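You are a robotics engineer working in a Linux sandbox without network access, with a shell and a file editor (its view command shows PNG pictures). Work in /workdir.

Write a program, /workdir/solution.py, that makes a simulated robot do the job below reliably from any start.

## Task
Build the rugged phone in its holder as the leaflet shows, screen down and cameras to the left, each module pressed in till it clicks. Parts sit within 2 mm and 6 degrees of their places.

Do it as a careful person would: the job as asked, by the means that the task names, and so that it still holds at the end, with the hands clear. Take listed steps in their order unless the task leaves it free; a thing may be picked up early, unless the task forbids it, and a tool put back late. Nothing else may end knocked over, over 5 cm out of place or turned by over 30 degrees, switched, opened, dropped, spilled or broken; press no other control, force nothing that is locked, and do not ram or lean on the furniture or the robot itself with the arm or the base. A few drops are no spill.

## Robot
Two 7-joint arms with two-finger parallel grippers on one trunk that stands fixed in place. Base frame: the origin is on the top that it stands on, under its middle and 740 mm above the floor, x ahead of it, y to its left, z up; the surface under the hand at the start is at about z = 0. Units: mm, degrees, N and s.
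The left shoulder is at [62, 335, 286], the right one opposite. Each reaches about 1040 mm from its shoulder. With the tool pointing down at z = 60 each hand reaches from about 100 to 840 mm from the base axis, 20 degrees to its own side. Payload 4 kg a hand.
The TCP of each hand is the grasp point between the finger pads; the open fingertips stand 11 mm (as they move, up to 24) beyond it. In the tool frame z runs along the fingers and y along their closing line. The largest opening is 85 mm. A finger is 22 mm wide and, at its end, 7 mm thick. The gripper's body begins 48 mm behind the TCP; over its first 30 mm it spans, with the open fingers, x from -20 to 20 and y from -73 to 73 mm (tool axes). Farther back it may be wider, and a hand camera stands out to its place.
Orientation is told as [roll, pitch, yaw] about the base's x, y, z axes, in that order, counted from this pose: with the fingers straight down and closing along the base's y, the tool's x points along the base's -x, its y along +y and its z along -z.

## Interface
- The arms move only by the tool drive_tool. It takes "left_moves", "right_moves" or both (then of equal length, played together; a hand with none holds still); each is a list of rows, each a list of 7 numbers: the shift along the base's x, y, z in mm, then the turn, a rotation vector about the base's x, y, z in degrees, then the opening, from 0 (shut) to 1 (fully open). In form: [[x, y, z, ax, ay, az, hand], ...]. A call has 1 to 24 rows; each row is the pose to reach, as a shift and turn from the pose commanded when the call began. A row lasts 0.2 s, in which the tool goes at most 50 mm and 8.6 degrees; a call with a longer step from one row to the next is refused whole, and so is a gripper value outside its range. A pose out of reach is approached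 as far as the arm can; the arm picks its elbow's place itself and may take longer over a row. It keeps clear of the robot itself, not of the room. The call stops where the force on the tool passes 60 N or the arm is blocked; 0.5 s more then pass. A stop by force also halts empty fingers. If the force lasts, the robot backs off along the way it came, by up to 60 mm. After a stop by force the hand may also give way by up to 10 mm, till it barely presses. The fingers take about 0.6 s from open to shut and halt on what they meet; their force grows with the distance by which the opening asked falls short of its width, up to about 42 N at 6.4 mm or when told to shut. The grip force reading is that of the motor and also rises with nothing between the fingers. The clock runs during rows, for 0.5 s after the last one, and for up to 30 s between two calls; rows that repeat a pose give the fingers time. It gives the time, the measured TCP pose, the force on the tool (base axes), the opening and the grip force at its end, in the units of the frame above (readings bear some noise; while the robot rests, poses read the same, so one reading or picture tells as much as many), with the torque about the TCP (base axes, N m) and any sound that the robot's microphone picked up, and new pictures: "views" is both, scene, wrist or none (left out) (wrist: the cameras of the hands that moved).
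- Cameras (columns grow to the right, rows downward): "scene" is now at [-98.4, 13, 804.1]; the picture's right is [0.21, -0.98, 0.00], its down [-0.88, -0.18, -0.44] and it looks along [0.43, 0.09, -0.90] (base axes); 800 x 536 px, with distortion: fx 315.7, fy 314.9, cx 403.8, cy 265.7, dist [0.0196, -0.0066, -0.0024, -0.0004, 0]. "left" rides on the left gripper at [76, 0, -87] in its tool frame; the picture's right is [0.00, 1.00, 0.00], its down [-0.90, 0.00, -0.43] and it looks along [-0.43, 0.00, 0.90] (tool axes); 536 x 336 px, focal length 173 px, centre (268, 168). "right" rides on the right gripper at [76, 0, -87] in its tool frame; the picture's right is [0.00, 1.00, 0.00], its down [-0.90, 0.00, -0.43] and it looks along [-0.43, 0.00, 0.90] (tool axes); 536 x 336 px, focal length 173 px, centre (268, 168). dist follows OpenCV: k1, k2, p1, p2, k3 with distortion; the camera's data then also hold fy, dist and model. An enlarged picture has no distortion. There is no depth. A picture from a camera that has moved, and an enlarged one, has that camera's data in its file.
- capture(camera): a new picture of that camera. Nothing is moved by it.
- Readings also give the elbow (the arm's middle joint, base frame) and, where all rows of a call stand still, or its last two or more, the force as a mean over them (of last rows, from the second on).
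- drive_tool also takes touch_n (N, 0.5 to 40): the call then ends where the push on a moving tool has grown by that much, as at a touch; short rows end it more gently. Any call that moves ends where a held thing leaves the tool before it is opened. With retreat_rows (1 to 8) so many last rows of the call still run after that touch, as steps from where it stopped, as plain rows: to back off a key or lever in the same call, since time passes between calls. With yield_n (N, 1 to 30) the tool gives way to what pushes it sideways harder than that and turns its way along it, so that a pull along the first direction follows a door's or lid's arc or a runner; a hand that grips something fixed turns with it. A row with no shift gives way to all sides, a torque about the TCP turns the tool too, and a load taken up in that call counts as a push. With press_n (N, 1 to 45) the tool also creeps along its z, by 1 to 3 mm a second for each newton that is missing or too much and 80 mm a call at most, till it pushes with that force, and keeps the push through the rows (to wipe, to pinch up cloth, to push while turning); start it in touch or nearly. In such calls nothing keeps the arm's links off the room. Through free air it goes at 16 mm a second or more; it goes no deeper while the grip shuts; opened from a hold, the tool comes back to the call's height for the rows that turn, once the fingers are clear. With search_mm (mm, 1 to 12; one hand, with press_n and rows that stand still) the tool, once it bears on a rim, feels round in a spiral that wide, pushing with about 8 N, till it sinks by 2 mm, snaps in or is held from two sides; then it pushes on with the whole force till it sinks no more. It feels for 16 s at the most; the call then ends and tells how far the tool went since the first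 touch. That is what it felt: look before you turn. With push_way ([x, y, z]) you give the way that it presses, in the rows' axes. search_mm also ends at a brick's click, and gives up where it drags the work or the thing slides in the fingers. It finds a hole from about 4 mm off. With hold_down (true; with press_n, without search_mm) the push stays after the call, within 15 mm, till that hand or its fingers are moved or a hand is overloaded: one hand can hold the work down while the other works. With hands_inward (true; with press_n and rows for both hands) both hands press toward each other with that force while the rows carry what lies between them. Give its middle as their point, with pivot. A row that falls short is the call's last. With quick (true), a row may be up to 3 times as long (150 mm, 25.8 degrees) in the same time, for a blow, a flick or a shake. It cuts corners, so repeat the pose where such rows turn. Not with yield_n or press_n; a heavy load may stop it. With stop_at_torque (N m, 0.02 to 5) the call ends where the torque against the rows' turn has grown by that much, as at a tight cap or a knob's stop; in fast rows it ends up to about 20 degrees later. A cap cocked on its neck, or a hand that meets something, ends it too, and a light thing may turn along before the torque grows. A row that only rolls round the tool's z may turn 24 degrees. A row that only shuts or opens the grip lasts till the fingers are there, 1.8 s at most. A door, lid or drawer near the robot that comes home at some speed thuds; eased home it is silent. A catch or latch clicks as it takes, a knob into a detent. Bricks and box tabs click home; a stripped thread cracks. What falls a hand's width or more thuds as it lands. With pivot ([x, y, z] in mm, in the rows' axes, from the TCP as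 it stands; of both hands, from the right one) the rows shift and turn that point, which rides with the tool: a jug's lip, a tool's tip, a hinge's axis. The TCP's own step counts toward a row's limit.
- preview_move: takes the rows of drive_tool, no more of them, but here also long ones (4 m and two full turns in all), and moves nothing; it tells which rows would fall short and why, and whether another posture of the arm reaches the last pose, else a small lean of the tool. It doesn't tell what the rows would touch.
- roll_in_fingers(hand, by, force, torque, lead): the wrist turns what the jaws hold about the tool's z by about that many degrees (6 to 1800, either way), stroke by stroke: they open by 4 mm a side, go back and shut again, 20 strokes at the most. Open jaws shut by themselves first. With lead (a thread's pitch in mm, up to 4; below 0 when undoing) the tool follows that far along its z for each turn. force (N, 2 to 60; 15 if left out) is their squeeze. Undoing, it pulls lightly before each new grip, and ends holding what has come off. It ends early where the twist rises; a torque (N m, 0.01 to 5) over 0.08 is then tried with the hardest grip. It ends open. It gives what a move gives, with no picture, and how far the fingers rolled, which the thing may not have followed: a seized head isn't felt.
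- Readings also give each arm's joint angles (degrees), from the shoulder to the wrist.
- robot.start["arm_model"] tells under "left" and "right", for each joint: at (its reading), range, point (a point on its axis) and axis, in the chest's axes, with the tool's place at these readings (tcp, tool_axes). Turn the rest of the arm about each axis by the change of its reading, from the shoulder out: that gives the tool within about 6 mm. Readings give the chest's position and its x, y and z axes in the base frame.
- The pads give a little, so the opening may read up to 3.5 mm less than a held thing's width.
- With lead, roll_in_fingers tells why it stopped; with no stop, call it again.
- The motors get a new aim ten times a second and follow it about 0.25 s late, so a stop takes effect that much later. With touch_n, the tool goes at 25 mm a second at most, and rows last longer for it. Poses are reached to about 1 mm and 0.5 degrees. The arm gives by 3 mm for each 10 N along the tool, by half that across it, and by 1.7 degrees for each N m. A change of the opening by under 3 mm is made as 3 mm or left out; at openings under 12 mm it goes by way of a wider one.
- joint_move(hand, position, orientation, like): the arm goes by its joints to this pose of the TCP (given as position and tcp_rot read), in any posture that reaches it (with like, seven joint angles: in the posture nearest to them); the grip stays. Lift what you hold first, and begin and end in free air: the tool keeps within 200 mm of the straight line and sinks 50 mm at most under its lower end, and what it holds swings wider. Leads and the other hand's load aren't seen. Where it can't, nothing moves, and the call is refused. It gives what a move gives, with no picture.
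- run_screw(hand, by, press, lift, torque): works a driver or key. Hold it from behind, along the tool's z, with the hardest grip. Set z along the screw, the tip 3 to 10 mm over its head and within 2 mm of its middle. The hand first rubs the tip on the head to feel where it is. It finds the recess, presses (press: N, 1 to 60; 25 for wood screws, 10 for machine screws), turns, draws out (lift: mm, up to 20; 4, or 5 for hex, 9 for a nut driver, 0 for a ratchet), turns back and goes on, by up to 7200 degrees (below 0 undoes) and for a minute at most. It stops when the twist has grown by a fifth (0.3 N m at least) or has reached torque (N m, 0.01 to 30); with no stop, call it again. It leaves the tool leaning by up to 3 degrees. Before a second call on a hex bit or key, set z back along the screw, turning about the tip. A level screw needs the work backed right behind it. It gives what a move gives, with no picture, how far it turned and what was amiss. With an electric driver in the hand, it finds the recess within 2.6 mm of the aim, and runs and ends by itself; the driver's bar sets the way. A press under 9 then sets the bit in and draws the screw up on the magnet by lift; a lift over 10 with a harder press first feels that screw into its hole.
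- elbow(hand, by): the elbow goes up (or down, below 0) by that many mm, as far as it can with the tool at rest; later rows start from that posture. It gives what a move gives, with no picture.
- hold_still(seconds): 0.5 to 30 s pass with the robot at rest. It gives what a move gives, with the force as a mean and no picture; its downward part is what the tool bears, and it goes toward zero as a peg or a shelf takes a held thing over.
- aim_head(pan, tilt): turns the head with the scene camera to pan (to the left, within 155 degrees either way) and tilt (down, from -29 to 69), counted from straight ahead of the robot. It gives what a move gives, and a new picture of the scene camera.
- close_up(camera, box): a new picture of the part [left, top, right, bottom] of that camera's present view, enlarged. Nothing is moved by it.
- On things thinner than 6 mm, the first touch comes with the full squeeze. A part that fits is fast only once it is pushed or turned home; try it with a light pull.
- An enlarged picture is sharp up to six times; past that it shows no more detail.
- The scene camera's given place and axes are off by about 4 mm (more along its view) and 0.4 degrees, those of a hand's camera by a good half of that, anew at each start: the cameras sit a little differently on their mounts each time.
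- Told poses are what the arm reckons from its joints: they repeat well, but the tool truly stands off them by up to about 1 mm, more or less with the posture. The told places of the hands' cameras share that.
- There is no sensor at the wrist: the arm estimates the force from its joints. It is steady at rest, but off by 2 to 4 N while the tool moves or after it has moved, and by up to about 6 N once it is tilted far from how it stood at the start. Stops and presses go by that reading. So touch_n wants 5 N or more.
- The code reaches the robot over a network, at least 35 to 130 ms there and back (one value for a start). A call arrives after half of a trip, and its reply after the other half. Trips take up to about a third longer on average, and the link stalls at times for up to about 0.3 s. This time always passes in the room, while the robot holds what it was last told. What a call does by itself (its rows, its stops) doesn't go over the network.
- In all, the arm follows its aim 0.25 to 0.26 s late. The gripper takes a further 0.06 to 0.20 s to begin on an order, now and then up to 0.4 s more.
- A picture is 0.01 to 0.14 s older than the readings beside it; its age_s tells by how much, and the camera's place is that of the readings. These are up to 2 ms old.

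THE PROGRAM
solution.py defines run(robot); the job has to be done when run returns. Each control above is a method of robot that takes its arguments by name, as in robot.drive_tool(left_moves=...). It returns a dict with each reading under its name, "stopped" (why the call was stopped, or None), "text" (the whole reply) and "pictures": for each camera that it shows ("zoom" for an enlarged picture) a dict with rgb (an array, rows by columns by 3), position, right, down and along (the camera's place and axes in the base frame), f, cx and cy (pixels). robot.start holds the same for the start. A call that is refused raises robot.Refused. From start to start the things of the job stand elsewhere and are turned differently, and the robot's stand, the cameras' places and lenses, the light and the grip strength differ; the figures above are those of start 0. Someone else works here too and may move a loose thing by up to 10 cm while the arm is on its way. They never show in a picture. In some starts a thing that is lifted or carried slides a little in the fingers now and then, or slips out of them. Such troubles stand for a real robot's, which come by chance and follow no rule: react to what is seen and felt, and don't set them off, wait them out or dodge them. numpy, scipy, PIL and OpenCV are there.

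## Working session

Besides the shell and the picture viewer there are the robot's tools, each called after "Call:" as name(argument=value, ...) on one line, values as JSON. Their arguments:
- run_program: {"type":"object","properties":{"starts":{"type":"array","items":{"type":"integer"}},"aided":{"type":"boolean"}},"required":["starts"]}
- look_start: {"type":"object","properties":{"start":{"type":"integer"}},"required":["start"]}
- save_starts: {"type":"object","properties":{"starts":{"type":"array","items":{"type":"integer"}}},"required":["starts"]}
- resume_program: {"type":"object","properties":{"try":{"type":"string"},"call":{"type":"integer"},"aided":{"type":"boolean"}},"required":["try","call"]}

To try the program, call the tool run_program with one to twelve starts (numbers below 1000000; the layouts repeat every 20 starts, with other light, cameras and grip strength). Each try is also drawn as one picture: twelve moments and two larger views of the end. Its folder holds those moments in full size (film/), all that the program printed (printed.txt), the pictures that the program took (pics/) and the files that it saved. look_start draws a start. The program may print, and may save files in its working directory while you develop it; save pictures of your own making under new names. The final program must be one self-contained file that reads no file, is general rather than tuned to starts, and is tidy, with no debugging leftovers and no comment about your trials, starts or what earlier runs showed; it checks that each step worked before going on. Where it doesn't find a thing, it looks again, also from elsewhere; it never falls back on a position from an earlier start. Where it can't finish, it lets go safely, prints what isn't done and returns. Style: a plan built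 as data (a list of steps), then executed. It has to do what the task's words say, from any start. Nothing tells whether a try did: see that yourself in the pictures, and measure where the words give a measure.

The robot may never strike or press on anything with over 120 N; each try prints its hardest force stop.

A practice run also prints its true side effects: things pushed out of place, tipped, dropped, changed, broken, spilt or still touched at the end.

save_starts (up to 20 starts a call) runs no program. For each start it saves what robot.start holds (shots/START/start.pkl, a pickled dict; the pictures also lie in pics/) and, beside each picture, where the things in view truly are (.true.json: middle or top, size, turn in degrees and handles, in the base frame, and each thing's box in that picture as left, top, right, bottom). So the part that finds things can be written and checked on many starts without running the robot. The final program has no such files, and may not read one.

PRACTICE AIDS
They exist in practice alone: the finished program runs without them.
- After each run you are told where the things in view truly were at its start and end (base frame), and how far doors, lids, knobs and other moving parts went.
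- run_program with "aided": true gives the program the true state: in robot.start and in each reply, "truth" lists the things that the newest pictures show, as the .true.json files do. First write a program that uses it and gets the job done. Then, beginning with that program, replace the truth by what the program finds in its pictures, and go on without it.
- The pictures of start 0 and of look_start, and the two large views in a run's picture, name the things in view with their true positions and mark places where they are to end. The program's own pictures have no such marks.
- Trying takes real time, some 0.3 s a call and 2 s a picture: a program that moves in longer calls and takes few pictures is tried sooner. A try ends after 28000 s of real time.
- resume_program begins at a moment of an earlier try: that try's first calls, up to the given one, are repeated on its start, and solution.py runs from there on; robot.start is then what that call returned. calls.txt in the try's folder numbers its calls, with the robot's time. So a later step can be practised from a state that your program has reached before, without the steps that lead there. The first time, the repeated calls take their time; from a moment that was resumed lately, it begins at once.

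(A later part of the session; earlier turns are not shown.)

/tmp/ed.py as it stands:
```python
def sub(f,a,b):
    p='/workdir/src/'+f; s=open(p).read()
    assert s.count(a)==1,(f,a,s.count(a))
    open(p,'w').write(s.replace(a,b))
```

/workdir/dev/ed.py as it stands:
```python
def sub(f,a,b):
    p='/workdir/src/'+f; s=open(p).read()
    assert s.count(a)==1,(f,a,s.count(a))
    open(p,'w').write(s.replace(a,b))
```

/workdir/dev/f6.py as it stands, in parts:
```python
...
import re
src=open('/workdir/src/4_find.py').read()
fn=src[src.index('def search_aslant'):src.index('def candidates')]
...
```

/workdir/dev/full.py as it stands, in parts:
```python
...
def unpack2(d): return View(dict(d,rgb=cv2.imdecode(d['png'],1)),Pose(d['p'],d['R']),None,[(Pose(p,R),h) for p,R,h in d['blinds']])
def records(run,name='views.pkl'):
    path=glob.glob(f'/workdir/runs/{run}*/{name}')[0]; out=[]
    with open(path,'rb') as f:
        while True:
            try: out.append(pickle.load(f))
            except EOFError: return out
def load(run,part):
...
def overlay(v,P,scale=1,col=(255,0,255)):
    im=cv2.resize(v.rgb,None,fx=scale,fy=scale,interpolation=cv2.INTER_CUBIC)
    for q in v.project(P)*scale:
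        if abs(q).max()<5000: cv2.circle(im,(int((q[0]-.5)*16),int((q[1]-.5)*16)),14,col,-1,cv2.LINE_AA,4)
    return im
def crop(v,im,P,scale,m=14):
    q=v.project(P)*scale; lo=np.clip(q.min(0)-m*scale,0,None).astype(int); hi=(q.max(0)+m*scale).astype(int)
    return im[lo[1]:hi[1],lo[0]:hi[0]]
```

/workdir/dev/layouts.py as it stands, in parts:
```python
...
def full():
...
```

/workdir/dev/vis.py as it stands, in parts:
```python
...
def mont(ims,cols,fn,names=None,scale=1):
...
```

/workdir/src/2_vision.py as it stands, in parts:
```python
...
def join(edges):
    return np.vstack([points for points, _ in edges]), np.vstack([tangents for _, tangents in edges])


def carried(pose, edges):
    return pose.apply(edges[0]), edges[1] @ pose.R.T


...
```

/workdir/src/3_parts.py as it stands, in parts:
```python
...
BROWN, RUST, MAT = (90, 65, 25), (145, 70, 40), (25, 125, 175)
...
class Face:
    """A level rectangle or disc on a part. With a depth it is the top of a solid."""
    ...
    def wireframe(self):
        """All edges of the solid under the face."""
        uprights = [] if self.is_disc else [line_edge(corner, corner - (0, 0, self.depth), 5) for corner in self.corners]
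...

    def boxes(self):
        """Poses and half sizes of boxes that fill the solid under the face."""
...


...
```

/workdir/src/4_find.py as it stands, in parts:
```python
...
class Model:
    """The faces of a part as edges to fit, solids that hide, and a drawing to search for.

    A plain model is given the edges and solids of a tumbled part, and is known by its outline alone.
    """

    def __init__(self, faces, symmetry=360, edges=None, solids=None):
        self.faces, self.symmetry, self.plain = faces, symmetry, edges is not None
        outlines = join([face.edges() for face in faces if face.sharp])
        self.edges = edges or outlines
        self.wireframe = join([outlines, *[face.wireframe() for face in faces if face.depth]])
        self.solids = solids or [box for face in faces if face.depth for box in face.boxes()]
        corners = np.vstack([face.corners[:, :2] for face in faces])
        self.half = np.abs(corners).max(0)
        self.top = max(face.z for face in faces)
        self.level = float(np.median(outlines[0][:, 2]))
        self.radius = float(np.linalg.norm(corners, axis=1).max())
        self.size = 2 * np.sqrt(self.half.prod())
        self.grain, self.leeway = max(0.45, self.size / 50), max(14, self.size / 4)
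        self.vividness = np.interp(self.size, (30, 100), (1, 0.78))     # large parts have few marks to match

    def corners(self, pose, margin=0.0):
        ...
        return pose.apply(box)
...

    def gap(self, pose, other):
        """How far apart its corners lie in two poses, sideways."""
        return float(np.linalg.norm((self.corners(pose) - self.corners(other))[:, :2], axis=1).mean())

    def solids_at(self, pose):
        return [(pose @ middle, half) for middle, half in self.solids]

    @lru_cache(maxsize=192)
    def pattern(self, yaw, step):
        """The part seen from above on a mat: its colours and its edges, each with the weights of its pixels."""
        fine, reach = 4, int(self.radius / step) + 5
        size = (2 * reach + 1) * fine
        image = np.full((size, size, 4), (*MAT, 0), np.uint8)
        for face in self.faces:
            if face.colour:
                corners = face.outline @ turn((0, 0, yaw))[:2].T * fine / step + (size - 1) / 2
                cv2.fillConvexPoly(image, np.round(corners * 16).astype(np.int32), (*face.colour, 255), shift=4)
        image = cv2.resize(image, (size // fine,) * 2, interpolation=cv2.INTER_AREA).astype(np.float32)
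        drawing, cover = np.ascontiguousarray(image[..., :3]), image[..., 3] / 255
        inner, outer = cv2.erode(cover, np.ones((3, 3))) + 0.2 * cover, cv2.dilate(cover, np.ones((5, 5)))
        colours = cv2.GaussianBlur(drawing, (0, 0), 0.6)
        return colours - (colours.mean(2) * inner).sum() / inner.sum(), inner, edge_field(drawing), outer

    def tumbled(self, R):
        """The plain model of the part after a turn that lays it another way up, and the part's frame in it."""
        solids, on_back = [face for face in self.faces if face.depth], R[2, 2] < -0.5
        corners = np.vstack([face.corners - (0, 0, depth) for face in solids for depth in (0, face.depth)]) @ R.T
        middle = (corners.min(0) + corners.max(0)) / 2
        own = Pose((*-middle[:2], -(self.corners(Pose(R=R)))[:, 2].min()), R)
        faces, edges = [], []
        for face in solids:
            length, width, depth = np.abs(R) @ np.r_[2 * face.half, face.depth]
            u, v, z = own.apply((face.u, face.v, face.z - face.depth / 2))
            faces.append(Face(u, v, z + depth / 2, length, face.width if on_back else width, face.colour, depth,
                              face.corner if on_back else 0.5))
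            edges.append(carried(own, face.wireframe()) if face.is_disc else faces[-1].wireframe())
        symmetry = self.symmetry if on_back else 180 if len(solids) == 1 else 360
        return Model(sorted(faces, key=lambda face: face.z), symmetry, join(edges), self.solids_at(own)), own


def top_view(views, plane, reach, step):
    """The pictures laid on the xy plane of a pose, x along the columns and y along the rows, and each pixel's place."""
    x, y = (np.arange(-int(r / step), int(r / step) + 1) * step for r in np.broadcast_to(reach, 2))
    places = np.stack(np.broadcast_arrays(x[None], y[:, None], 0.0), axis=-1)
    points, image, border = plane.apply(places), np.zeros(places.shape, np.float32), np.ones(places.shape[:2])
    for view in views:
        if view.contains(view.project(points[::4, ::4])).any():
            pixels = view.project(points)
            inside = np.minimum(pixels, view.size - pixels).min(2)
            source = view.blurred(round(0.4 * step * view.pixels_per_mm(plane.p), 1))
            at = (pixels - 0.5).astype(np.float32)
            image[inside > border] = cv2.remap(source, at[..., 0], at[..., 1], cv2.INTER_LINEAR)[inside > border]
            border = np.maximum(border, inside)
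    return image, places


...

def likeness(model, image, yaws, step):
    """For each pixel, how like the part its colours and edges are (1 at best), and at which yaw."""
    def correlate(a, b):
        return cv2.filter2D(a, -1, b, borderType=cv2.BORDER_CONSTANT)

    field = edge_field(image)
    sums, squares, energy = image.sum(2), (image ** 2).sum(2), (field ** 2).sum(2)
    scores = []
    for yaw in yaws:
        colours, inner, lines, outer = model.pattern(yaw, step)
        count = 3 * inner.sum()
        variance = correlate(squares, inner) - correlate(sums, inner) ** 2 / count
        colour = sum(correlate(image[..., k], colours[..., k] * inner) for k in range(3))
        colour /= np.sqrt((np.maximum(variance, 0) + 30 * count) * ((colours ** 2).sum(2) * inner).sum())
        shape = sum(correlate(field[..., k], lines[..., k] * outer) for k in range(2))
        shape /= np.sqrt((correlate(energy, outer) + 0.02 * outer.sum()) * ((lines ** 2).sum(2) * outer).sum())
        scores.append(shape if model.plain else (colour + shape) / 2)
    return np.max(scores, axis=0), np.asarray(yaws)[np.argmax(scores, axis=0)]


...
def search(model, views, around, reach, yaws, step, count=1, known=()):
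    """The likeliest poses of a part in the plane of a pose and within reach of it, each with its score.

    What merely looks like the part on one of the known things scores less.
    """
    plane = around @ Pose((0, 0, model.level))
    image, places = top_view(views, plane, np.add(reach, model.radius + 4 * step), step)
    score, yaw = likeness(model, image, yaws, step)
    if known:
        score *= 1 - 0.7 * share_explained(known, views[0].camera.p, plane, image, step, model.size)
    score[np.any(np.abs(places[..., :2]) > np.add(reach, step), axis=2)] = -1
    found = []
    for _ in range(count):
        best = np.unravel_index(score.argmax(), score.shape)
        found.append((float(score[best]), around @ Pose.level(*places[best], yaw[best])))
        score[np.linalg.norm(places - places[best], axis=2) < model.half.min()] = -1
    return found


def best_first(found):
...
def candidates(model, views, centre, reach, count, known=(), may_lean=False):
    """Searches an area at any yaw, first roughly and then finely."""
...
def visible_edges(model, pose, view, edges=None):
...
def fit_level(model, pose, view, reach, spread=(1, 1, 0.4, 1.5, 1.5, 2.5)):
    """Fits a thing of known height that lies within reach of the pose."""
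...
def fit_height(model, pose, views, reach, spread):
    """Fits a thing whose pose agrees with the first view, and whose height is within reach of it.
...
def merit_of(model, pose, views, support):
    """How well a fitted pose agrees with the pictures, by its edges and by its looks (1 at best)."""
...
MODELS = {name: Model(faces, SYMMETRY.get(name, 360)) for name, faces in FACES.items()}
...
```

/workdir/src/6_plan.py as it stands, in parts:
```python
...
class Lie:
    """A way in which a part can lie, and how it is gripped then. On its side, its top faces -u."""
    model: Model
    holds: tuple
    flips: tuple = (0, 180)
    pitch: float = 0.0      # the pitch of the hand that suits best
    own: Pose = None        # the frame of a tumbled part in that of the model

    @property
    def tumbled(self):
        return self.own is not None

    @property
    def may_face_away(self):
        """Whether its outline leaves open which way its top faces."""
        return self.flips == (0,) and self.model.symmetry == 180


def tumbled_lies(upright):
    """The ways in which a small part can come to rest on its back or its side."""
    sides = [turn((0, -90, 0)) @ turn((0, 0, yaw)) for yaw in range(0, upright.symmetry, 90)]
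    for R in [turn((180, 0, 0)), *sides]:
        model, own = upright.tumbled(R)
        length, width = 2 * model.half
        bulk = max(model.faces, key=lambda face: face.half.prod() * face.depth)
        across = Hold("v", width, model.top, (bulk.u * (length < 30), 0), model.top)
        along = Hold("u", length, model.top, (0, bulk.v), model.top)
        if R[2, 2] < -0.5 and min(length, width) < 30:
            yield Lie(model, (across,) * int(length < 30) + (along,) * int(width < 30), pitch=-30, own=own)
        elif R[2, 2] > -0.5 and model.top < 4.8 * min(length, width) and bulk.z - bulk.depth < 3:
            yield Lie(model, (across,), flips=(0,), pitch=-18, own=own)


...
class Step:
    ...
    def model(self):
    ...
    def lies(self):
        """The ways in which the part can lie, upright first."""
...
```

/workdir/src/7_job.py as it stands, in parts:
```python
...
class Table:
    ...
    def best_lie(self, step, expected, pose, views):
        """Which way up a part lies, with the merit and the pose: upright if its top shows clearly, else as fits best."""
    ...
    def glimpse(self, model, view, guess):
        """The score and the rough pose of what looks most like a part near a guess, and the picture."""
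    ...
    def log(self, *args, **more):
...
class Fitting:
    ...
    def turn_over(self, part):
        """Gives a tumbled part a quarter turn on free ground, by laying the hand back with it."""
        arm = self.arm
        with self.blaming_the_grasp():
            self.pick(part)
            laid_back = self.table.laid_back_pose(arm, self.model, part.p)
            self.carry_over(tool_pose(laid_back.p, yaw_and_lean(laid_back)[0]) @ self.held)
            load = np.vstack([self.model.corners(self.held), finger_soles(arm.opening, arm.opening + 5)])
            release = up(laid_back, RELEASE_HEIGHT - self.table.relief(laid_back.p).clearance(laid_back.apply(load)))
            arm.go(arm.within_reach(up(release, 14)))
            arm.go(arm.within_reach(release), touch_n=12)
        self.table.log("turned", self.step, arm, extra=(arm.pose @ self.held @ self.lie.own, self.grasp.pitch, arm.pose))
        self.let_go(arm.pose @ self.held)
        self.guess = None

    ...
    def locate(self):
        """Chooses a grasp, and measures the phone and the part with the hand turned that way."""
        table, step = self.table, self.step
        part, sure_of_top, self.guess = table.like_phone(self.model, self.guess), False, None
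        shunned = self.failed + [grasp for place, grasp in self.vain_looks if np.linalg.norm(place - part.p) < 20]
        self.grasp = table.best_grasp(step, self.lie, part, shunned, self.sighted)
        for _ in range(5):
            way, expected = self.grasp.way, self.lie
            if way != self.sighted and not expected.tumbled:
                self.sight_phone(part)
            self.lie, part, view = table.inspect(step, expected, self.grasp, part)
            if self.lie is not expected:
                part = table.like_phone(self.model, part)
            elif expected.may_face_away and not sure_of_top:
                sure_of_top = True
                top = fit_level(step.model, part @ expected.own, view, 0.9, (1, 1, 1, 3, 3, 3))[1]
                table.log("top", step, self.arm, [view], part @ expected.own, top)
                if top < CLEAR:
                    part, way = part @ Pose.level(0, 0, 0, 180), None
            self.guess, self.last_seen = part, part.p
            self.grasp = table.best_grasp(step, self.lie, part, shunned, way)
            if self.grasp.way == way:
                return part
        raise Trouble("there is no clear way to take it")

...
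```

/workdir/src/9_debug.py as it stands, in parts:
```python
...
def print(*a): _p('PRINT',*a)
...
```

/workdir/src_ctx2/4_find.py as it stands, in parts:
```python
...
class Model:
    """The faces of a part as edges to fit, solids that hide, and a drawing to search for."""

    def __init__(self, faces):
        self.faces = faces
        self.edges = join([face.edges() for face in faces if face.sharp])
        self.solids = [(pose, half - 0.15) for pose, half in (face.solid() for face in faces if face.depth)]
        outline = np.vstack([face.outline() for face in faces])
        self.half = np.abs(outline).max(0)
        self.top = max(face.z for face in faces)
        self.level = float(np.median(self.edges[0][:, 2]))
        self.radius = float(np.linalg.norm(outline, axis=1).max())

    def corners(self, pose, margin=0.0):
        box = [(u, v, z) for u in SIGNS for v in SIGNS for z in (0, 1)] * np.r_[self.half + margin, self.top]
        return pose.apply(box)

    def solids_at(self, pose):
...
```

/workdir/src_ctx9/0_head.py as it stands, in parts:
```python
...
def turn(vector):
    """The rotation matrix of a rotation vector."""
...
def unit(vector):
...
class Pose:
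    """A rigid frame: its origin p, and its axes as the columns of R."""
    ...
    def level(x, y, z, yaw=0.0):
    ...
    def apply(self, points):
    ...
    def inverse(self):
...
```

View /workdir/pics/a.png

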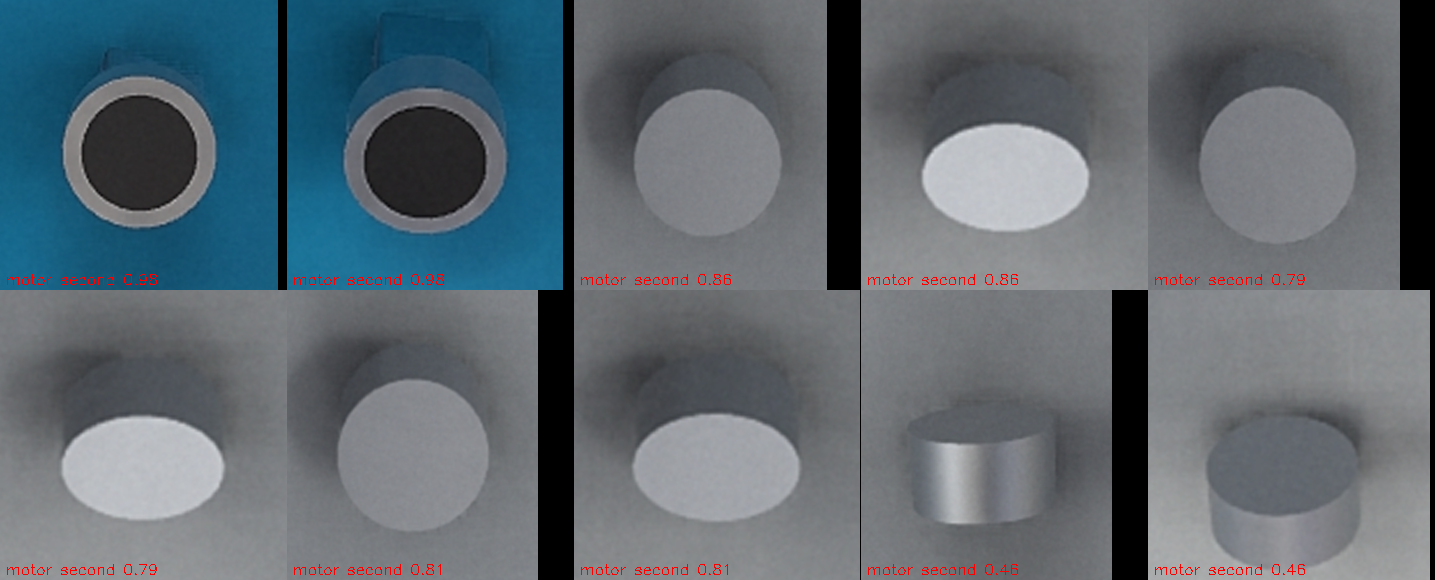

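```bash
cd /workdir/dev && cat lie1.py; cat > m1.py <<'E'
from full import *
t,step=load('061_start120','motor')
R=[r for r in records('061_start120') if r['part']=='motor']
ims=[];names=[]
for i,r in enumerate(R):
    if r['tag']=='second' and r['t']>450 and np.linalg.norm(r['p'][:2]-(355,123))<8:
        views=[unpack2(v) for v in r['views']]
        lie=step.lies[2]; m=lie.model
        for v in views: print('cand',[(round(c,2),p.p,round(p.yaw)) for c,p in candidates(m,[v],np.array([355,123,0.]),7,1)])
        pose=Pose.level(355.5,123.5,0,85)
        found,_=fit_level(m,pose,views[0],2.1,(1.5,1.5,2,3,3,3))
        found,sup=fit_height(m,found,views,4,(1,1,1,3,3,2))
        sc=[search(m,[v],found,0,(0,),0.8*m.grain)[0][0] for v in views]
        print(r['t'],found.p,found.yaw,found.tilt,'sup',sup,sc,merit_of(m,found,views,sup))
        for v in views:
            im=crop(v,overlay(v,found.apply(visible_edges(m,found,v)[0]),2),m.corners(found),2,22)
            k=290/max(im.shape[:2]); ims.append(cv2.resize(im,None,fx=k,fy=k)); names.append('%.0f %.2f'%(r['t'],sup))
print(m.level,m.top,m.faces)
mont(ims,5,'../pics/a.png',names)
E
python m1.py
```

```text
from full import *
import os
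def feats(t,step,lie,pose,V):
    m=lie.model
    sc=[search(m,[v],pose,0,(0,),0.8*m.grain)[0][0] for v in V]
    sk=[search(m,[v],pose,0,(0,),0.8*m.grain,1,t.things)[0][0] for v in V]
    return np.array(sc),(1-np.array(sk)/np.array(sc))/0.7
def allfits(t,step,pose,V,expected=None):
    out=[]
    for k,lie in enumerate(step.lies):
        start=pose if lie is expected else candidates(lie.model,V[:1],pose.p,7,1)[0][1]
        merit,found=fit_anyhow(lie.model,start,V); sc,ex=feats(t,step,lie,found,V)
        out.append(dict(k=k,merit=merit,sc=sc,ex=ex,sunk=t.sunk(lie.model,found),tilt=found.tilt,p=found.p,R=found.R))
    return out
def fmt(f): return 'L%d m%.2f sc%s ex%s sk%.0f t%.0f'%(f['k'],f['merit'],f['sc'],f['ex'],f['sunk'],f['tilt'])
if __name__=='__main__':
    n=0; ims=[]
    for run in sys.argv[1:]:
        for d in sorted(glob.glob(f'/workdir/runs/{run}*')):
            name=os.path.basename(d)
            if not os.path.exists(d+'/views.pkl'): continue
            seen={}
            for r in records(name):
                if r['tag']!='second' or r['support']<0.6: continue
                m=MODELS[r['part']]; upright=len(r['edges'][0])==len(m.edges[0]) and np.allclose(r['edges'][0],m.edges[0])
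                if upright and r['support']>=0.74: continue
                key=(r['part'],upright); seen[key]=seen.get(key,0)+1
                if seen[key]>2: continue
                t,step=load(name,r['part']); V=[unpack2(v) for v in r['views']]; pose=Pose(r['p'],r['R'])
                F=allfits(t,step,pose,V,step.lies[0] if upright else None)
                print(n,name[4:],r['part'],'U' if upright else 'T','|',fmt(F[0]),'|',fmt(max(F[1:],key=lambda f:f['merit'])) if F[1:] else '',flush=True)
                c=crop(V[1],V[1].rgb,m.corners(pose,3),1); c=cv2.resize(c,(150,150)); cv2.putText(c,str(n),(2,14),0,0.5,(255,255,0),1); ims.append(c); n+=1
    while len(ims)%8: ims.append(ims[0]*0)
    cv2.imwrite('/workdir/pics/a.png',np.vstack([np.hstack(ims[i:i+8]) for i in range(0,len(ims),8)])[...,::-1])
cand [(0.44, array([355. , 123.8,   0. ]), 90)]
cand [(0.47, array([354.9 , 131.62,   0.  ]), 97)]
471.4 [353.28 123.73   0.35] 84.93713829845336 0.0906974047082966 sup 0.8214285714285714 [0.34060049057006836, 0.42196956276893616] 0.6094030088642152
cand [(0.4, array([355.45, 123.35,   0.  ]), 90)]
cand [(0.48, array([354.2 , 131.55,   0.  ]), 98)]
574.7 [353.8  123.13   0.16] 85.07649996040053 0.15580301919297257 sup 0.8235294117647058 [0.2602630853652954, 0.37965598702430725] 0.5835279611264618
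cand [(0.45, array([355.  , 123.35,   0.  ]), 82)]
cand [(0.53, array([353.85, 123.8 ,   0.  ]), 90)]
679.3 [353.16 123.67   2.06] 85.35229954254022 2.8577545209216044 sup 0.6511627906976745 [0.34269142150878906, 0.51157546043396] 0.5531787652061199
cand [(0.42, array([355.  , 123.35,   0.  ]), 90)]
cand [(0.53, array([354.55, 131.55,   0.  ]), 82)]
826.0 [353.15 123.43   0.22] 85.00117466570128 0.2467983532731912 sup 0.75 [0.3466895520687103, 0.39914485812187195] 0.5664573347996884
cand [(0.58, array([355.45, 123.35,   0.  ]), 82)]
cand [(0.26, array([359.95, 119.65,   0.  ]), 151)]
1015.5 [356.01 122.85   0.9 ] 84.1959891255436 1.1929494182718468 sup 0.6813186813186813 [0.5792422890663147, 0.49960005283355713] 0.6171412003393124
9.0 9.0 [Face(u=np.float64(0.0), v=np.float64(0.0), z=np.float64(9.0), length=np.float64(4.450000000000002), width=np.float64(9.0), colour=(170, 172, 182), depth=np.float64(9.000000000000002), corner=0.5, sharp=True)]
```

View /workdir/pics/a.png

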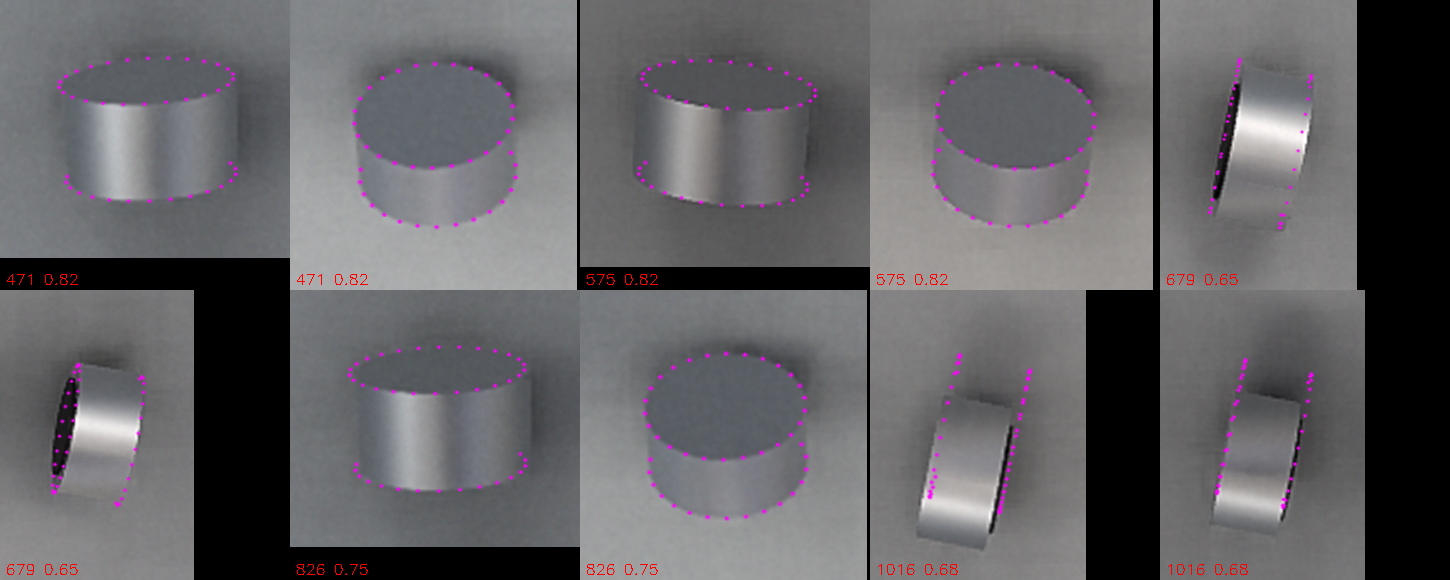

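```bash
cd /workdir && cp -r src src_ctx11 && cd dev && cat > ds.py <<'E'
# dataset of close inspections with a tumbled best fit
from full import *
import os,re
out=[]
for d in sorted(glob.glob('/workdir/runs/0[456]*')):
    name=os.path.basename(d)
    if name<'046' or not os.path.exists(d+'/views.pkl'): continue
    L=open(d+'/log.txt').read().split('\n')
    want={}
    for i,l in enumerate(L):
        m=re.match(r'(\d+) (\w+) second .* s=([-\d.]+) (\d+)',l)
        if m and (int(m[4])>0 or float(m[3])<0.66) and m[2] not in('cover','frame'):
            want[(int(m[1]),m[2])]=int(m[4])
    if not want: continue
    R=records(name)
    for i,r in enumerate(R):
        k=(int('%.0f'%r['t']),r['part'])
        if r['tag']=='second' and k in want and R[i-1]['tag']=='first':
            out.append(dict(run=name,lie=want[k],first={x:R[i-1][x] for x in('p','R','support','edges')},**{x:r[x] for x in('t','part','views','p','R','support')}))
pickle.dump(out,open('/workdir/dev/ds.pkl','wb'))
import collections
print(len(out),collections.Counter((o['part'],o['lie']>0,o['support']>=.6) for o in out))
E
python ds.py
```

```text
92 Counter({('earpiece', True, np.False_): 29, ('motor', False, np.False_): 12, ('motor', True, np.False_): 10, ('earpiece', True, np.True_): 8, ('link', True, np.True_): 8, ('charge', False, np.True_): 5, ('board', False, np.False_): 4, ('cell', False, np.False_): 4, ('earpiece', False, np.False_): 3, ('motor', True, np.True_): 3, ('medium', True, np.True_): 2, ('grip', True, np.False_): 1, ('link', False, np.True_): 1, ('cell', False, np.True_): 1, ('shield', True, np.True_): 1})
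```

```bash
cd /workdir/dev && sed -i "s/name<'046'/name<'024'/; s#runs/0\[456\]\*#runs/0[2-6]*#; s/for x in('p','R','support','edges')}/for x in('p','R','support')}/" ds.py && python ds.py && cat > ds2.py <<'E'
from full import *
import collections
D=pickle.load(open('ds.pkl','rb')); n=collections.Counter(); keep=[]
for o in D:
    k=(o['run'],o['part'],o['lie'],o['support']>=.6); n[k]+=1
    near=o['run']=='061_start120' and np.linalg.norm(o['p'][:2]-(355,123))<8
    if (n[k]<=(3 if o['support']>=.6 else 2) and (o['lie']>0 or o['support']>0.4 and o['part'] not in('board','cell','charge'))) or near or 0.5<o['support']<0.6 and o['lie']>0: keep.append(o)
pickle.dump(keep,open('ds2.pkl','wb')); ims=[]
for i,o in enumerate(keep):
    v=unpack2(o['views'][1]); m=MODELS[o['part']]
    c=crop(v,v.rgb,m.corners(Pose(o['p'],o['R']),3),1)
    c=cv2.resize(c if c.size else v.rgb,(122,122)); cv2.putText(c,'%d %s%d %.0f'%(i,o['part'][:3],o['lie'],100*o['support']),(2,12),0,0.42,(255,255,0),1); ims.append(c)
while len(ims)%12: ims.append(ims[0]*0)
cv2.imwrite('/workdir/pics/a.png',np.vstack([np.hstack(ims[i:i+12]) for i in range(0,len(ims),12)])[...,::-1]); print(len(keep))
E
python ds2.py
```

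```text
112 Counter({('earpiece', True, np.False_): 29, ('motor', False, np.False_): 12, ('window', True, np.False_): 11, ('motor', True, np.False_): 10, ('earpiece', True, np.True_): 8, ('link', True, np.True_): 8, ('charge', False, np.True_): 6, ('charge', True, np.False_): 6, ('board', False, np.False_): 4, ('cell', False, np.False_): 4, ('cell', False, np.True_): 3, ('earpiece', False, np.False_): 3, ('motor', True, np.True_): 3, ('medium', True, np.True_): 2, ('grip', True, np.False_): 1, ('link', False, np.True_): 1, ('shield', True, np.True_): 1})
46
```

View /workdir/pics/a.png

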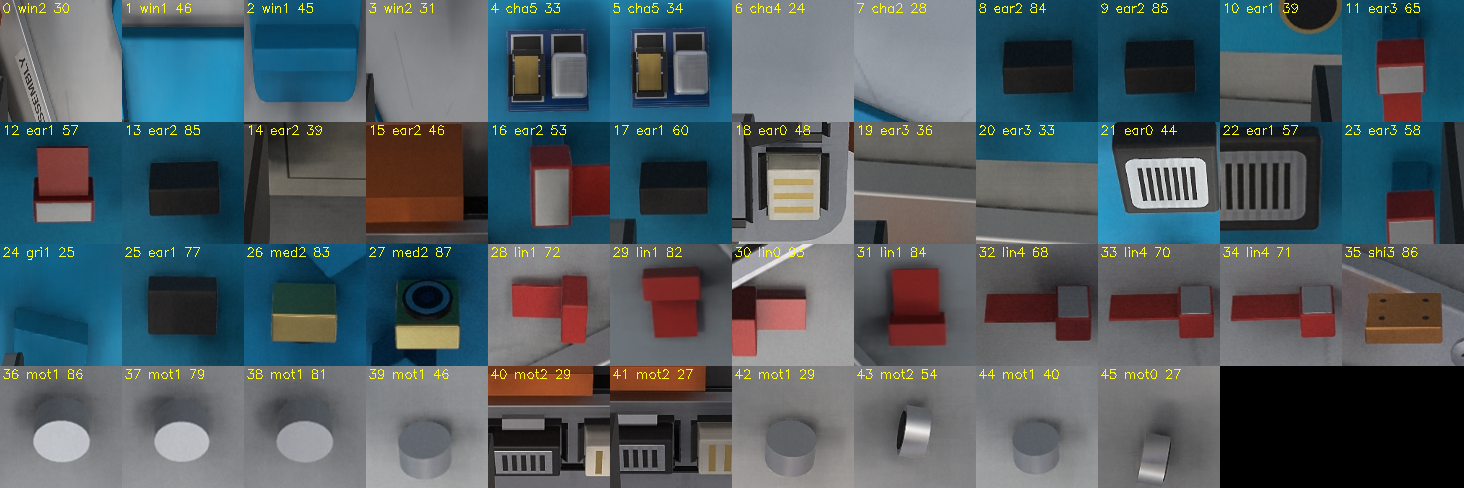

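```bash
cd /workdir/dev && cat > ds3.py <<'E'
from full import *
D=pickle.load(open('ds2.pkl','rb')); out={}
TRUE={8,9,13,17,*range(25,40),42,43,44,45}
EXP={39:2,42:2,43:0,44:2,45:0,30:0,17:1}
for i,o in enumerate(D):
    if len(sys.argv)>2 and i%2!=int(sys.argv[2]): continue
    t0=time.time()
    t,step=load(o['run'],o['part']); V=[unpack2(v) for v in o['views']]
    lie=step.lies[min(EXP.get(i,o['lie']),len(step.lies)-1)]
    guess=Pose(o['first']['p'],o['first']['R']); guess=Pose.level(*guess.p,guess.yaw)
    early=score,pose,first=t.glimpse(lie.model,V[0],guess)
    if score<0.7: score,pose,first=best_first([early,t.glimpse(lie.model,V[1],guess)])[0]
    l,merit,pose=t.best_lie(step,lie,pose,V if first is V[0] else V[::-1])
    print('%2d'%i,'T' if i in TRUE else '-',o['part'][:4],'g%.2f L%d m%.2f z%.1f t%.0f %.0fs'%(score,step.lies.index(l),merit,pose.p[2],pose.tilt,time.time()-t0),flush=True)
E
cat > par.sh <<'E'
export OMP_NUM_THREADS=1 OPENBLAS_NUM_THREADS=1
python ds3.py x 0 > /tmp/p0 & python ds3.py x 1 > /tmp/p1; wait; sort -n /tmp/p0 /tmp/p1 > $1
E
time bash par.sh old.txt
python - <<'E'
from ed import sub
import re
s=open('/workdir/src/4_find.py').read()
a=s.index('    def tumbled(self, R):'); b=s.index('def top_view(')
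s=s[:a].rstrip()+'''


class Tumbled(Model):
    """A part after a turn that lays it on its back or its side. It is known by its shape alone."""
    plain = True

    def __init__(self, upright, R):
        self.bodies, on_back = [face for face in upright.faces if face.depth], R[2, 2] < -0.5
        corners = np.vstack([face.corners - (0, 0, depth) for face in self.bodies for depth in (0, face.depth)]) @ R.T
        middle = (corners.min(0) + corners.max(0)) / 2
        self.own = Pose((*-middle[:2], -upright.corners(Pose(R=R))[:, 2].min()), R)
        faces, edges = [], []
        for face in self.bodies:
            length, width, depth = np.abs(R) @ np.r_[2 * face.half, face.depth]
            u, v, z = self.own.apply((face.u, face.v, face.z - face.depth / 2))
            faces.append(Face(u, v, z + depth / 2, length, face.width if on_back else width, face.colour, depth,
                              face.corner if on_back else 0.5))
            edges.append(carried(self.own, face.wireframe()) if face.is_disc else faces[-1].wireframe())
        super().__init__(faces, upright.symmetry if on_back else 180 if len(faces) == 1 else 360)
        self.edges, self.solids = join(edges), upright.solids_at(self.own)

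    def patches(self, sight):
        """The sides that face the eye, from the farthest on, each with a shade of its own."""
        for face in sorted(self.bodies, key=lambda body: self.own.apply((body.u, body.v, body.z - body.depth / 2)) @ sight):
            top, foot = (self.own.apply(face.corners - (0, 0, depth)) for depth in (0, face.depth))
            for side in [top, foot[::-1], *np.stack([top, foot, np.roll(foot, -1, 0), np.roll(top, -1, 0)], axis=1)]:
                normal = unit(np.cross(side[1] - side[0], side[2] - side[1]))
                if normal @ sight > 0:
                    yield side - np.outer(side[:, 2] - self.level, sight), 150 + SHADE * normal


SHADE = 60


'''+s[b:]
open('/workdir/src/4_find.py','w').write(s)
sub('4_find.py','''    """The faces of a part as edges to fit, solids that hide, and a drawing to search for.

    A plain model is given the edges and solids of a tumbled part, and is known by its outline alone.
    """

    def __init__(self, faces, symmetry=360, edges=None, solids=None):
        self.faces, self.symmetry, self.plain = faces, symmetry, edges is not None
        outlines = join([face.edges() for face in faces if face.sharp])
        self.edges = edges or outlines
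        self.wireframe = join([outlines, *[face.wireframe() for face in faces if face.depth]])
        self.solids = solids or [box for face in faces if face.depth for box in face.boxes()]
''','''    """The faces of a part as edges to fit, solids that hide, and a drawing to search for."""
    plain = False

    def __init__(self, faces, symmetry=360):
        self.faces, self.symmetry = faces, symmetry
        self.edges = join([face.edges() for face in faces if face.sharp])
        self.wireframe = join([self.edges, *[face.wireframe() for face in faces if face.depth]])
        self.solids = [box for face in faces if face.depth for box in face.boxes()]
''')
sub('4_find.py','np.median(outlines[0][:, 2])','np.median(self.edges[0][:, 2])')
sub('4_find.py','''    @lru_cache(maxsize=192)
    def pattern(self, yaw, step):
        """The part seen from above on a mat: its colours and its edges, each with the weights of its pixels."""
        fine, reach = 4, int(self.radius / step) + 5
        size = (2 * reach + 1) * fine
        image = np.full((size, size, 4), (*MAT, 0), np.uint8)
        for face in self.faces:
            if face.colour:
                corners = face.outline @ turn((0, 0, yaw))[:2].T * fine / step + (size - 1) / 2
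                cv2.fillConvexPoly(image, np.round(corners * 16).astype(np.int32), (*face.colour, 255), shift=4)
''','''    def patches(self, sight):
        """The outlines and colours that show from above, along whatever line of sight."""
        return [(face.outline, face.colour) for face in self.faces if face.colour]

    @lru_cache(maxsize=192)
    def pattern(self, yaw, step, slope):
        """The part on a mat, seen at a slope: its colours and its edges, each with the weights of its pixels."""
        fine, reach = 4, int((self.radius + self.top * np.hypot(*slope)) / step) + 5
        size, R = (2 * reach + 1) * fine, turn((0, 0, yaw))
        image = np.full((size, size, 4), (*MAT, 0), np.uint8)
        for outline, colour in self.patches((*slope, 1) @ R):
            corners = outline @ R[:2].T * fine / step + (size - 1) / 2
            cv2.fillConvexPoly(image, np.round(corners * 16).astype(np.int32), (*colour, 255), shift=4)
''')
sub('4_find.py','def likeness(model, image, yaws, step):','def likeness(model, image, yaws, step, slope):')
sub('4_find.py','model.pattern(yaw, step)\n','model.pattern(yaw, step, slope)\n')
sub('4_find.py','''    image, places = top_view(views, plane, np.add(reach, model.radius + 4 * step), step)
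    score, yaw = likeness(model, image, yaws, step)
''','''    eye = plane.inverse().apply(views[0].camera.p)
    slope = tuple(np.round(np.clip(eye[:2] / eye[2], -2, 2), 1) * model.plain)
    image, places = top_view(views, plane, np.add(reach, model.radius + model.top * np.hypot(*slope) + 4 * step), step)
    score, yaw = likeness(model, image, yaws, step, slope)
''')
sub('6_plan.py','''    own: Pose = None        # the frame of a tumbled part in that of the model
''','')
sub('6_plan.py','return self.own is not None','return self.model.plain')
sub('6_plan.py','model, own = upright.tumbled(R)','model = Tumbled(upright, R)')
sub('6_plan.py',', pitch=-30, own=own)',', pitch=-30)')
sub('6_plan.py',', pitch=-18, own=own)',', pitch=-18)')
s=open('/workdir/src/7_job.py').read().replace('self.lie.own','self.model.own').replace('expected.own','self.model.own'); open('/workdir/src/7_job.py','w').write(s)
E
time bash par.sh new.txt; paste old.txt <(cut -c10- new.txt) | sort -k2,2 -s
```

```text
 0 - wind g0.62 L2 m0.00 z26.0 t0 7s	 g0.55 L2 m0.26 z34.4 t3 10s
 1 - wind g0.75 L1 m0.41 z0.4 t3 10s	 g0.72 L1 m0.50 z0.8 t2 10s
 2 - wind g0.61 L1 m0.47 z4.5 t4 10s	 g0.63 L1 m0.47 z4.5 t4 10s
 3 - wind g0.63 L2 m0.21 z14.9 t0 9s	 g0.56 L1 m0.18 z48.4 t1 10s
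 4 - char g0.54 L5 m0.31 z47.5 t2 7s	 g0.57 L2 m0.36 z46.1 t6 8s
 5 - char g0.54 L4 m0.35 z23.2 t1 7s	 g0.57 L5 m0.39 z19.0 t6 7s
 6 - char g0.51 L2 m0.19 z12.9 t1 7s	 g0.54 L4 m0.19 z37.9 t0 10s
 7 - char g0.51 L3 m0.35 z56.1 t1 8s	 g0.44 L4 m0.18 z31.6 t1 10s
10 - earp g0.64 L1 m0.40 z10.5 t13 5s	 g0.56 L1 m0.34 z38.6 t3 5s
11 - earp g0.80 L1 m0.28 z14.8 t9 5s	 g0.71 L1 m0.44 z18.9 t14 6s
12 - earp g0.56 L3 m0.47 z18.8 t2 5s	 g0.55 L3 m0.44 z12.6 t5 6s
14 - earp g0.63 L3 m0.36 z17.8 t9 5s	 g0.62 L1 m0.44 z3.3 t6 6s
15 - earp g0.71 L2 m0.45 z15.9 t3 5s	 g0.69 L2 m0.37 z15.9 t3 6s
16 - earp g0.84 L2 m0.89 z5.1 t1 5s	 g0.85 L2 m0.86 z5.1 t1 5s
18 - earp g0.41 L0 m0.43 z28.5 t8 7s	 g0.41 L0 m0.43 z28.5 t8 7s
19 - earp g0.49 L2 m0.35 z21.9 t4 4s	 g0.44 L3 m0.30 z44.5 t2 6s
20 - earp g0.49 L1 m0.34 z13.1 t8 4s	 g0.37 L3 m0.23 z9.5 t3 4s
21 - earp g0.41 L0 m0.45 z18.6 t20 6s	 g0.41 L0 m0.45 z18.6 t20 8s
22 - earp g0.60 L1 m0.38 z64.5 t1 5s	 g0.54 L0 m0.42 z11.8 t2 6s
23 - earp g0.84 L3 m0.58 z13.6 t2 5s	 g0.64 L1 m0.52 z27.0 t5 5s
24 - grip g0.30 L2 m0.20 z-0.3 t1 8s	 g0.29 L1 m0.15 z44.6 t1 9s
40 - moto g0.72 L2 m0.24 z37.8 t0 4s	 g0.60 L0 m0.28 z33.2 t9 4s
41 - moto g0.71 L2 m0.27 z44.2 t2 4s	 g0.61 L0 m0.25 z14.3 t12 4s
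 8 T earp g0.75 L2 m0.84 z4.9 t1 5s	 g0.79 L2 m0.87 z4.9 t1 5s
 9 T earp g0.76 L2 m0.85 z5.4 t1 5s	 g0.81 L2 m0.85 z5.4 t1 5s
13 T earp g0.74 L2 m0.85 z5.0 t1 5s	 g0.79 L2 m0.87 z5.0 t1 5s
17 T earp g0.74 L2 m0.80 z5.3 t2 5s	 g0.75 L2 m0.83 z5.3 t0 5s
25 T earp g0.82 L1 m0.78 z6.4 t3 5s	 g0.85 L1 m0.78 z6.4 t3 5s
26 T medi g0.83 L2 m0.79 z3.3 t1 4s	 g0.74 L2 m0.76 z3.3 t0 5s
27 T medi g0.92 L2 m0.87 z5.2 t2 4s	 g0.77 L2 m0.79 z5.2 t2 4s
28 T link g0.76 L1 m0.72 z-0.3 t2 6s	 g0.81 L1 m0.78 z-0.3 t2 7s
29 T link g0.70 L0 m0.68 z-1.1 t14 6s	 g0.51 L0 m0.68 z-1.1 t13 7s
30 T link g0.52 L0 m0.37 z53.3 t33 9s	 g0.52 L1 m0.70 z-0.2 t2 11s
31 T link g0.85 L1 m0.84 z-0.3 t2 6s	 g0.84 L1 m0.88 z-0.3 t2 6s
32 T link g0.74 L4 m0.68 z0.2 t1 7s	 g0.71 L4 m0.66 z0.2 t1 7s
33 T link g0.75 L4 m0.71 z-0.2 t1 6s	 g0.75 L4 m0.72 z-0.2 t1 7s
34 T link g0.77 L4 m0.71 z-0.4 t1 6s	 g0.73 L4 m0.72 z-0.4 t1 7s
35 T shie g0.85 L3 m0.86 z8.3 t1 5s	 g0.73 L3 m0.82 z8.3 t1 5s
36 T moto g0.76 L1 m0.86 z-0.4 t1 3s	 g0.65 L1 m0.73 z-0.5 t1 3s
37 T moto g0.76 L1 m0.80 z0.8 t0 4s	 g0.65 L1 m0.68 z0.7 t0 4s
38 T moto g0.77 L1 m0.81 z-0.1 t1 4s	 g0.64 L1 m0.70 z-0.2 t1 4s
39 T moto g0.56 L1 m0.45 z-2.2 t4 3s	 g0.67 L2 m0.71 z0.3 t0 3s
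42 T moto g0.54 L1 m0.08 z36.6 t2 2s	 g0.51 L2 m0.69 z0.2 t0 3s
43 T moto g0.31 L2 m0.56 z-2.6 t3 4s	 g0.31 L2 m0.48 z-3.2 t3 4s
44 T moto g0.57 L1 m0.41 z-2.4 t1 3s	 g0.65 L2 m0.68 z0.2 t0 3s
45 T moto g0.40 L0 m0.26 z-16.1 t8 4s	 g0.40 L2 m0.63 z-3.7 t1 4s
real	2m9.143s
user	4m11.727s
sys	0m0.495s

real	2m27.491s
user	4m42.916s
sys	0m0.651s
```

```bash
cd /workdir/dev && python - <<'E'
from ed import sub
sub('4_find.py','''            for side in [top, foot[::-1], *np.stack([top, foot, np.roll(foot, -1, 0), np.roll(top, -1, 0)], axis=1)]:
                normal = unit(np.cross(side[1] - side[0], side[2] - side[1]))
                if normal @ sight > 0:
                    yield side - np.outer(side[:, 2] - self.level, sight), 150 + SHADE * normal


SHADE = 60
''','''            walls = np.stack([top, foot, np.roll(foot, -1, 0), np.roll(top, -1, 0)], axis=1)
            for number, side in enumerate([top, foot[::-1], *walls]):
                shade = 60 if number < 2 else 130 if face.is_disc or number % 2 else 200
                if np.cross(side[1] - side[0], side[2] - side[1]) @ sight > 0:
                    yield side - np.outer(side[:, 2] - self.level, sight), (shade,) * 3
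''')
E
bash par.sh new2.txt; paste <(cut -c1-30 old.txt) <(cut -c10- new2.txt) | sort -k2,2 -s
```

```text
 0 - wind g0.62 L2 m0.00 z26.0	 g0.55 L2 m0.23 z22.0 t1 10s
 1 - wind g0.75 L1 m0.41 z0.4 	 g0.73 L1 m0.50 z0.8 t2 10s
 2 - wind g0.61 L1 m0.47 z4.5 	 g0.64 L1 m0.48 z4.5 t4 10s
 3 - wind g0.63 L2 m0.21 z14.9	 g0.49 L1 m0.17 z48.4 t1 10s
 4 - char g0.54 L5 m0.31 z47.5	 g0.57 L5 m0.41 z48.1 t6 8s
 5 - char g0.54 L4 m0.35 z23.2	 g0.56 L5 m0.34 z51.0 t6 8s
 6 - char g0.51 L2 m0.19 z12.9	 g0.53 L4 m0.10 z56.3 t4 10s
 7 - char g0.51 L3 m0.35 z56.1	 g0.37 L3 m0.18 z37.7 t1 10s
10 - earp g0.64 L1 m0.40 z10.5	 g0.54 L1 m0.35 z38.6 t3 5s
11 - earp g0.80 L1 m0.28 z14.8	 g0.69 L1 m0.36 z15.2 t13 6s
12 - earp g0.56 L3 m0.47 z18.8	 g0.55 L1 m0.42 z16.8 t1 5s
14 - earp g0.63 L3 m0.36 z17.8	 g0.59 L2 m0.35 z22.4 t5 5s
15 - earp g0.71 L2 m0.45 z15.9	 g0.68 L2 m0.33 z15.9 t2 6s
16 - earp g0.84 L2 m0.89 z5.1 	 g0.83 L2 m0.86 z5.1 t1 5s
18 - earp g0.41 L0 m0.43 z28.5	 g0.41 L0 m0.43 z28.5 t8 7s
19 - earp g0.49 L2 m0.35 z21.9	 g0.43 L1 m0.32 z13.1 t2 5s
20 - earp g0.49 L1 m0.34 z13.1	 g0.36 L1 m0.26 z14.7 t0 5s
21 - earp g0.41 L0 m0.45 z18.6	 g0.41 L0 m0.45 z18.6 t20 8s
22 - earp g0.60 L1 m0.38 z64.5	 g0.55 L1 m0.46 z32.2 t15 6s
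23 - earp g0.84 L3 m0.58 z13.6	 g0.65 L1 m0.50 z27.1 t5 5s
24 - grip g0.30 L2 m0.20 z-0.3	 g0.27 L1 m0.15 z44.3 t2 9s
40 - moto g0.72 L2 m0.24 z37.8	 g0.56 L2 m0.25 z33.7 t2 4s
41 - moto g0.71 L2 m0.27 z44.2	 g0.64 L0 m0.25 z14.3 t12 4s
 8 T earp g0.75 L2 m0.84 z4.9 	 g0.76 L2 m0.86 z4.9 t1 5s
 9 T earp g0.76 L2 m0.85 z5.4 	 g0.77 L2 m0.83 z5.4 t1 5s
13 T earp g0.74 L2 m0.85 z5.0 	 g0.76 L2 m0.86 z5.0 t1 5s
17 T earp g0.74 L2 m0.80 z5.3 	 g0.70 L2 m0.81 z5.3 t0 5s
25 T earp g0.82 L1 m0.78 z6.4 	 g0.84 L1 m0.78 z6.4 t3 5s
26 T medi g0.83 L2 m0.79 z3.3 	 g0.70 L2 m0.73 z3.3 t0 5s
27 T medi g0.92 L2 m0.87 z5.2 	 g0.71 L2 m0.76 z5.2 t2 4s
28 T link g0.76 L1 m0.72 z-0.3	 g0.76 L1 m0.76 z-0.3 t2 8s
29 T link g0.70 L0 m0.68 z-1.1	 g0.55 L0 m0.67 z-1.1 t14 7s
30 T link g0.52 L0 m0.37 z53.3	 g0.52 L1 m0.70 z0.2 t2 12s
31 T link g0.85 L1 m0.84 z-0.3	 g0.86 L1 m0.88 z-0.3 t2 6s
32 T link g0.74 L4 m0.68 z0.2 	 g0.70 L4 m0.66 z0.2 t1 8s
33 T link g0.75 L4 m0.71 z-0.2	 g0.72 L4 m0.71 z-0.2 t1 7s
34 T link g0.77 L4 m0.71 z-0.4	 g0.73 L4 m0.72 z-0.4 t1 7s
35 T shie g0.85 L3 m0.86 z8.3 	 g0.72 L3 m0.81 z8.3 t1 6s
36 T moto g0.76 L1 m0.86 z-0.4	 g0.73 L1 m0.76 z-0.5 t1 4s
37 T moto g0.76 L1 m0.80 z0.8 	 g0.74 L1 m0.70 z0.7 t0 4s
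38 T moto g0.77 L1 m0.81 z-0.1	 g0.70 L1 m0.72 z-0.1 t1 4s
39 T moto g0.56 L1 m0.45 z-2.2	 g0.71 L2 m0.70 z0.3 t0 3s
42 T moto g0.54 L1 m0.08 z36.6	 g0.56 L2 m0.68 z0.2 t0 3s
43 T moto g0.31 L2 m0.56 z-2.6	 g0.31 L2 m0.45 z-3.2 t3 4s
44 T moto g0.57 L1 m0.41 z-2.4	 g0.71 L2 m0.67 z0.2 t0 3s
45 T moto g0.40 L0 m0.26 z-16.	 g0.40 L2 m0.41 z4.8 t3 5s
```

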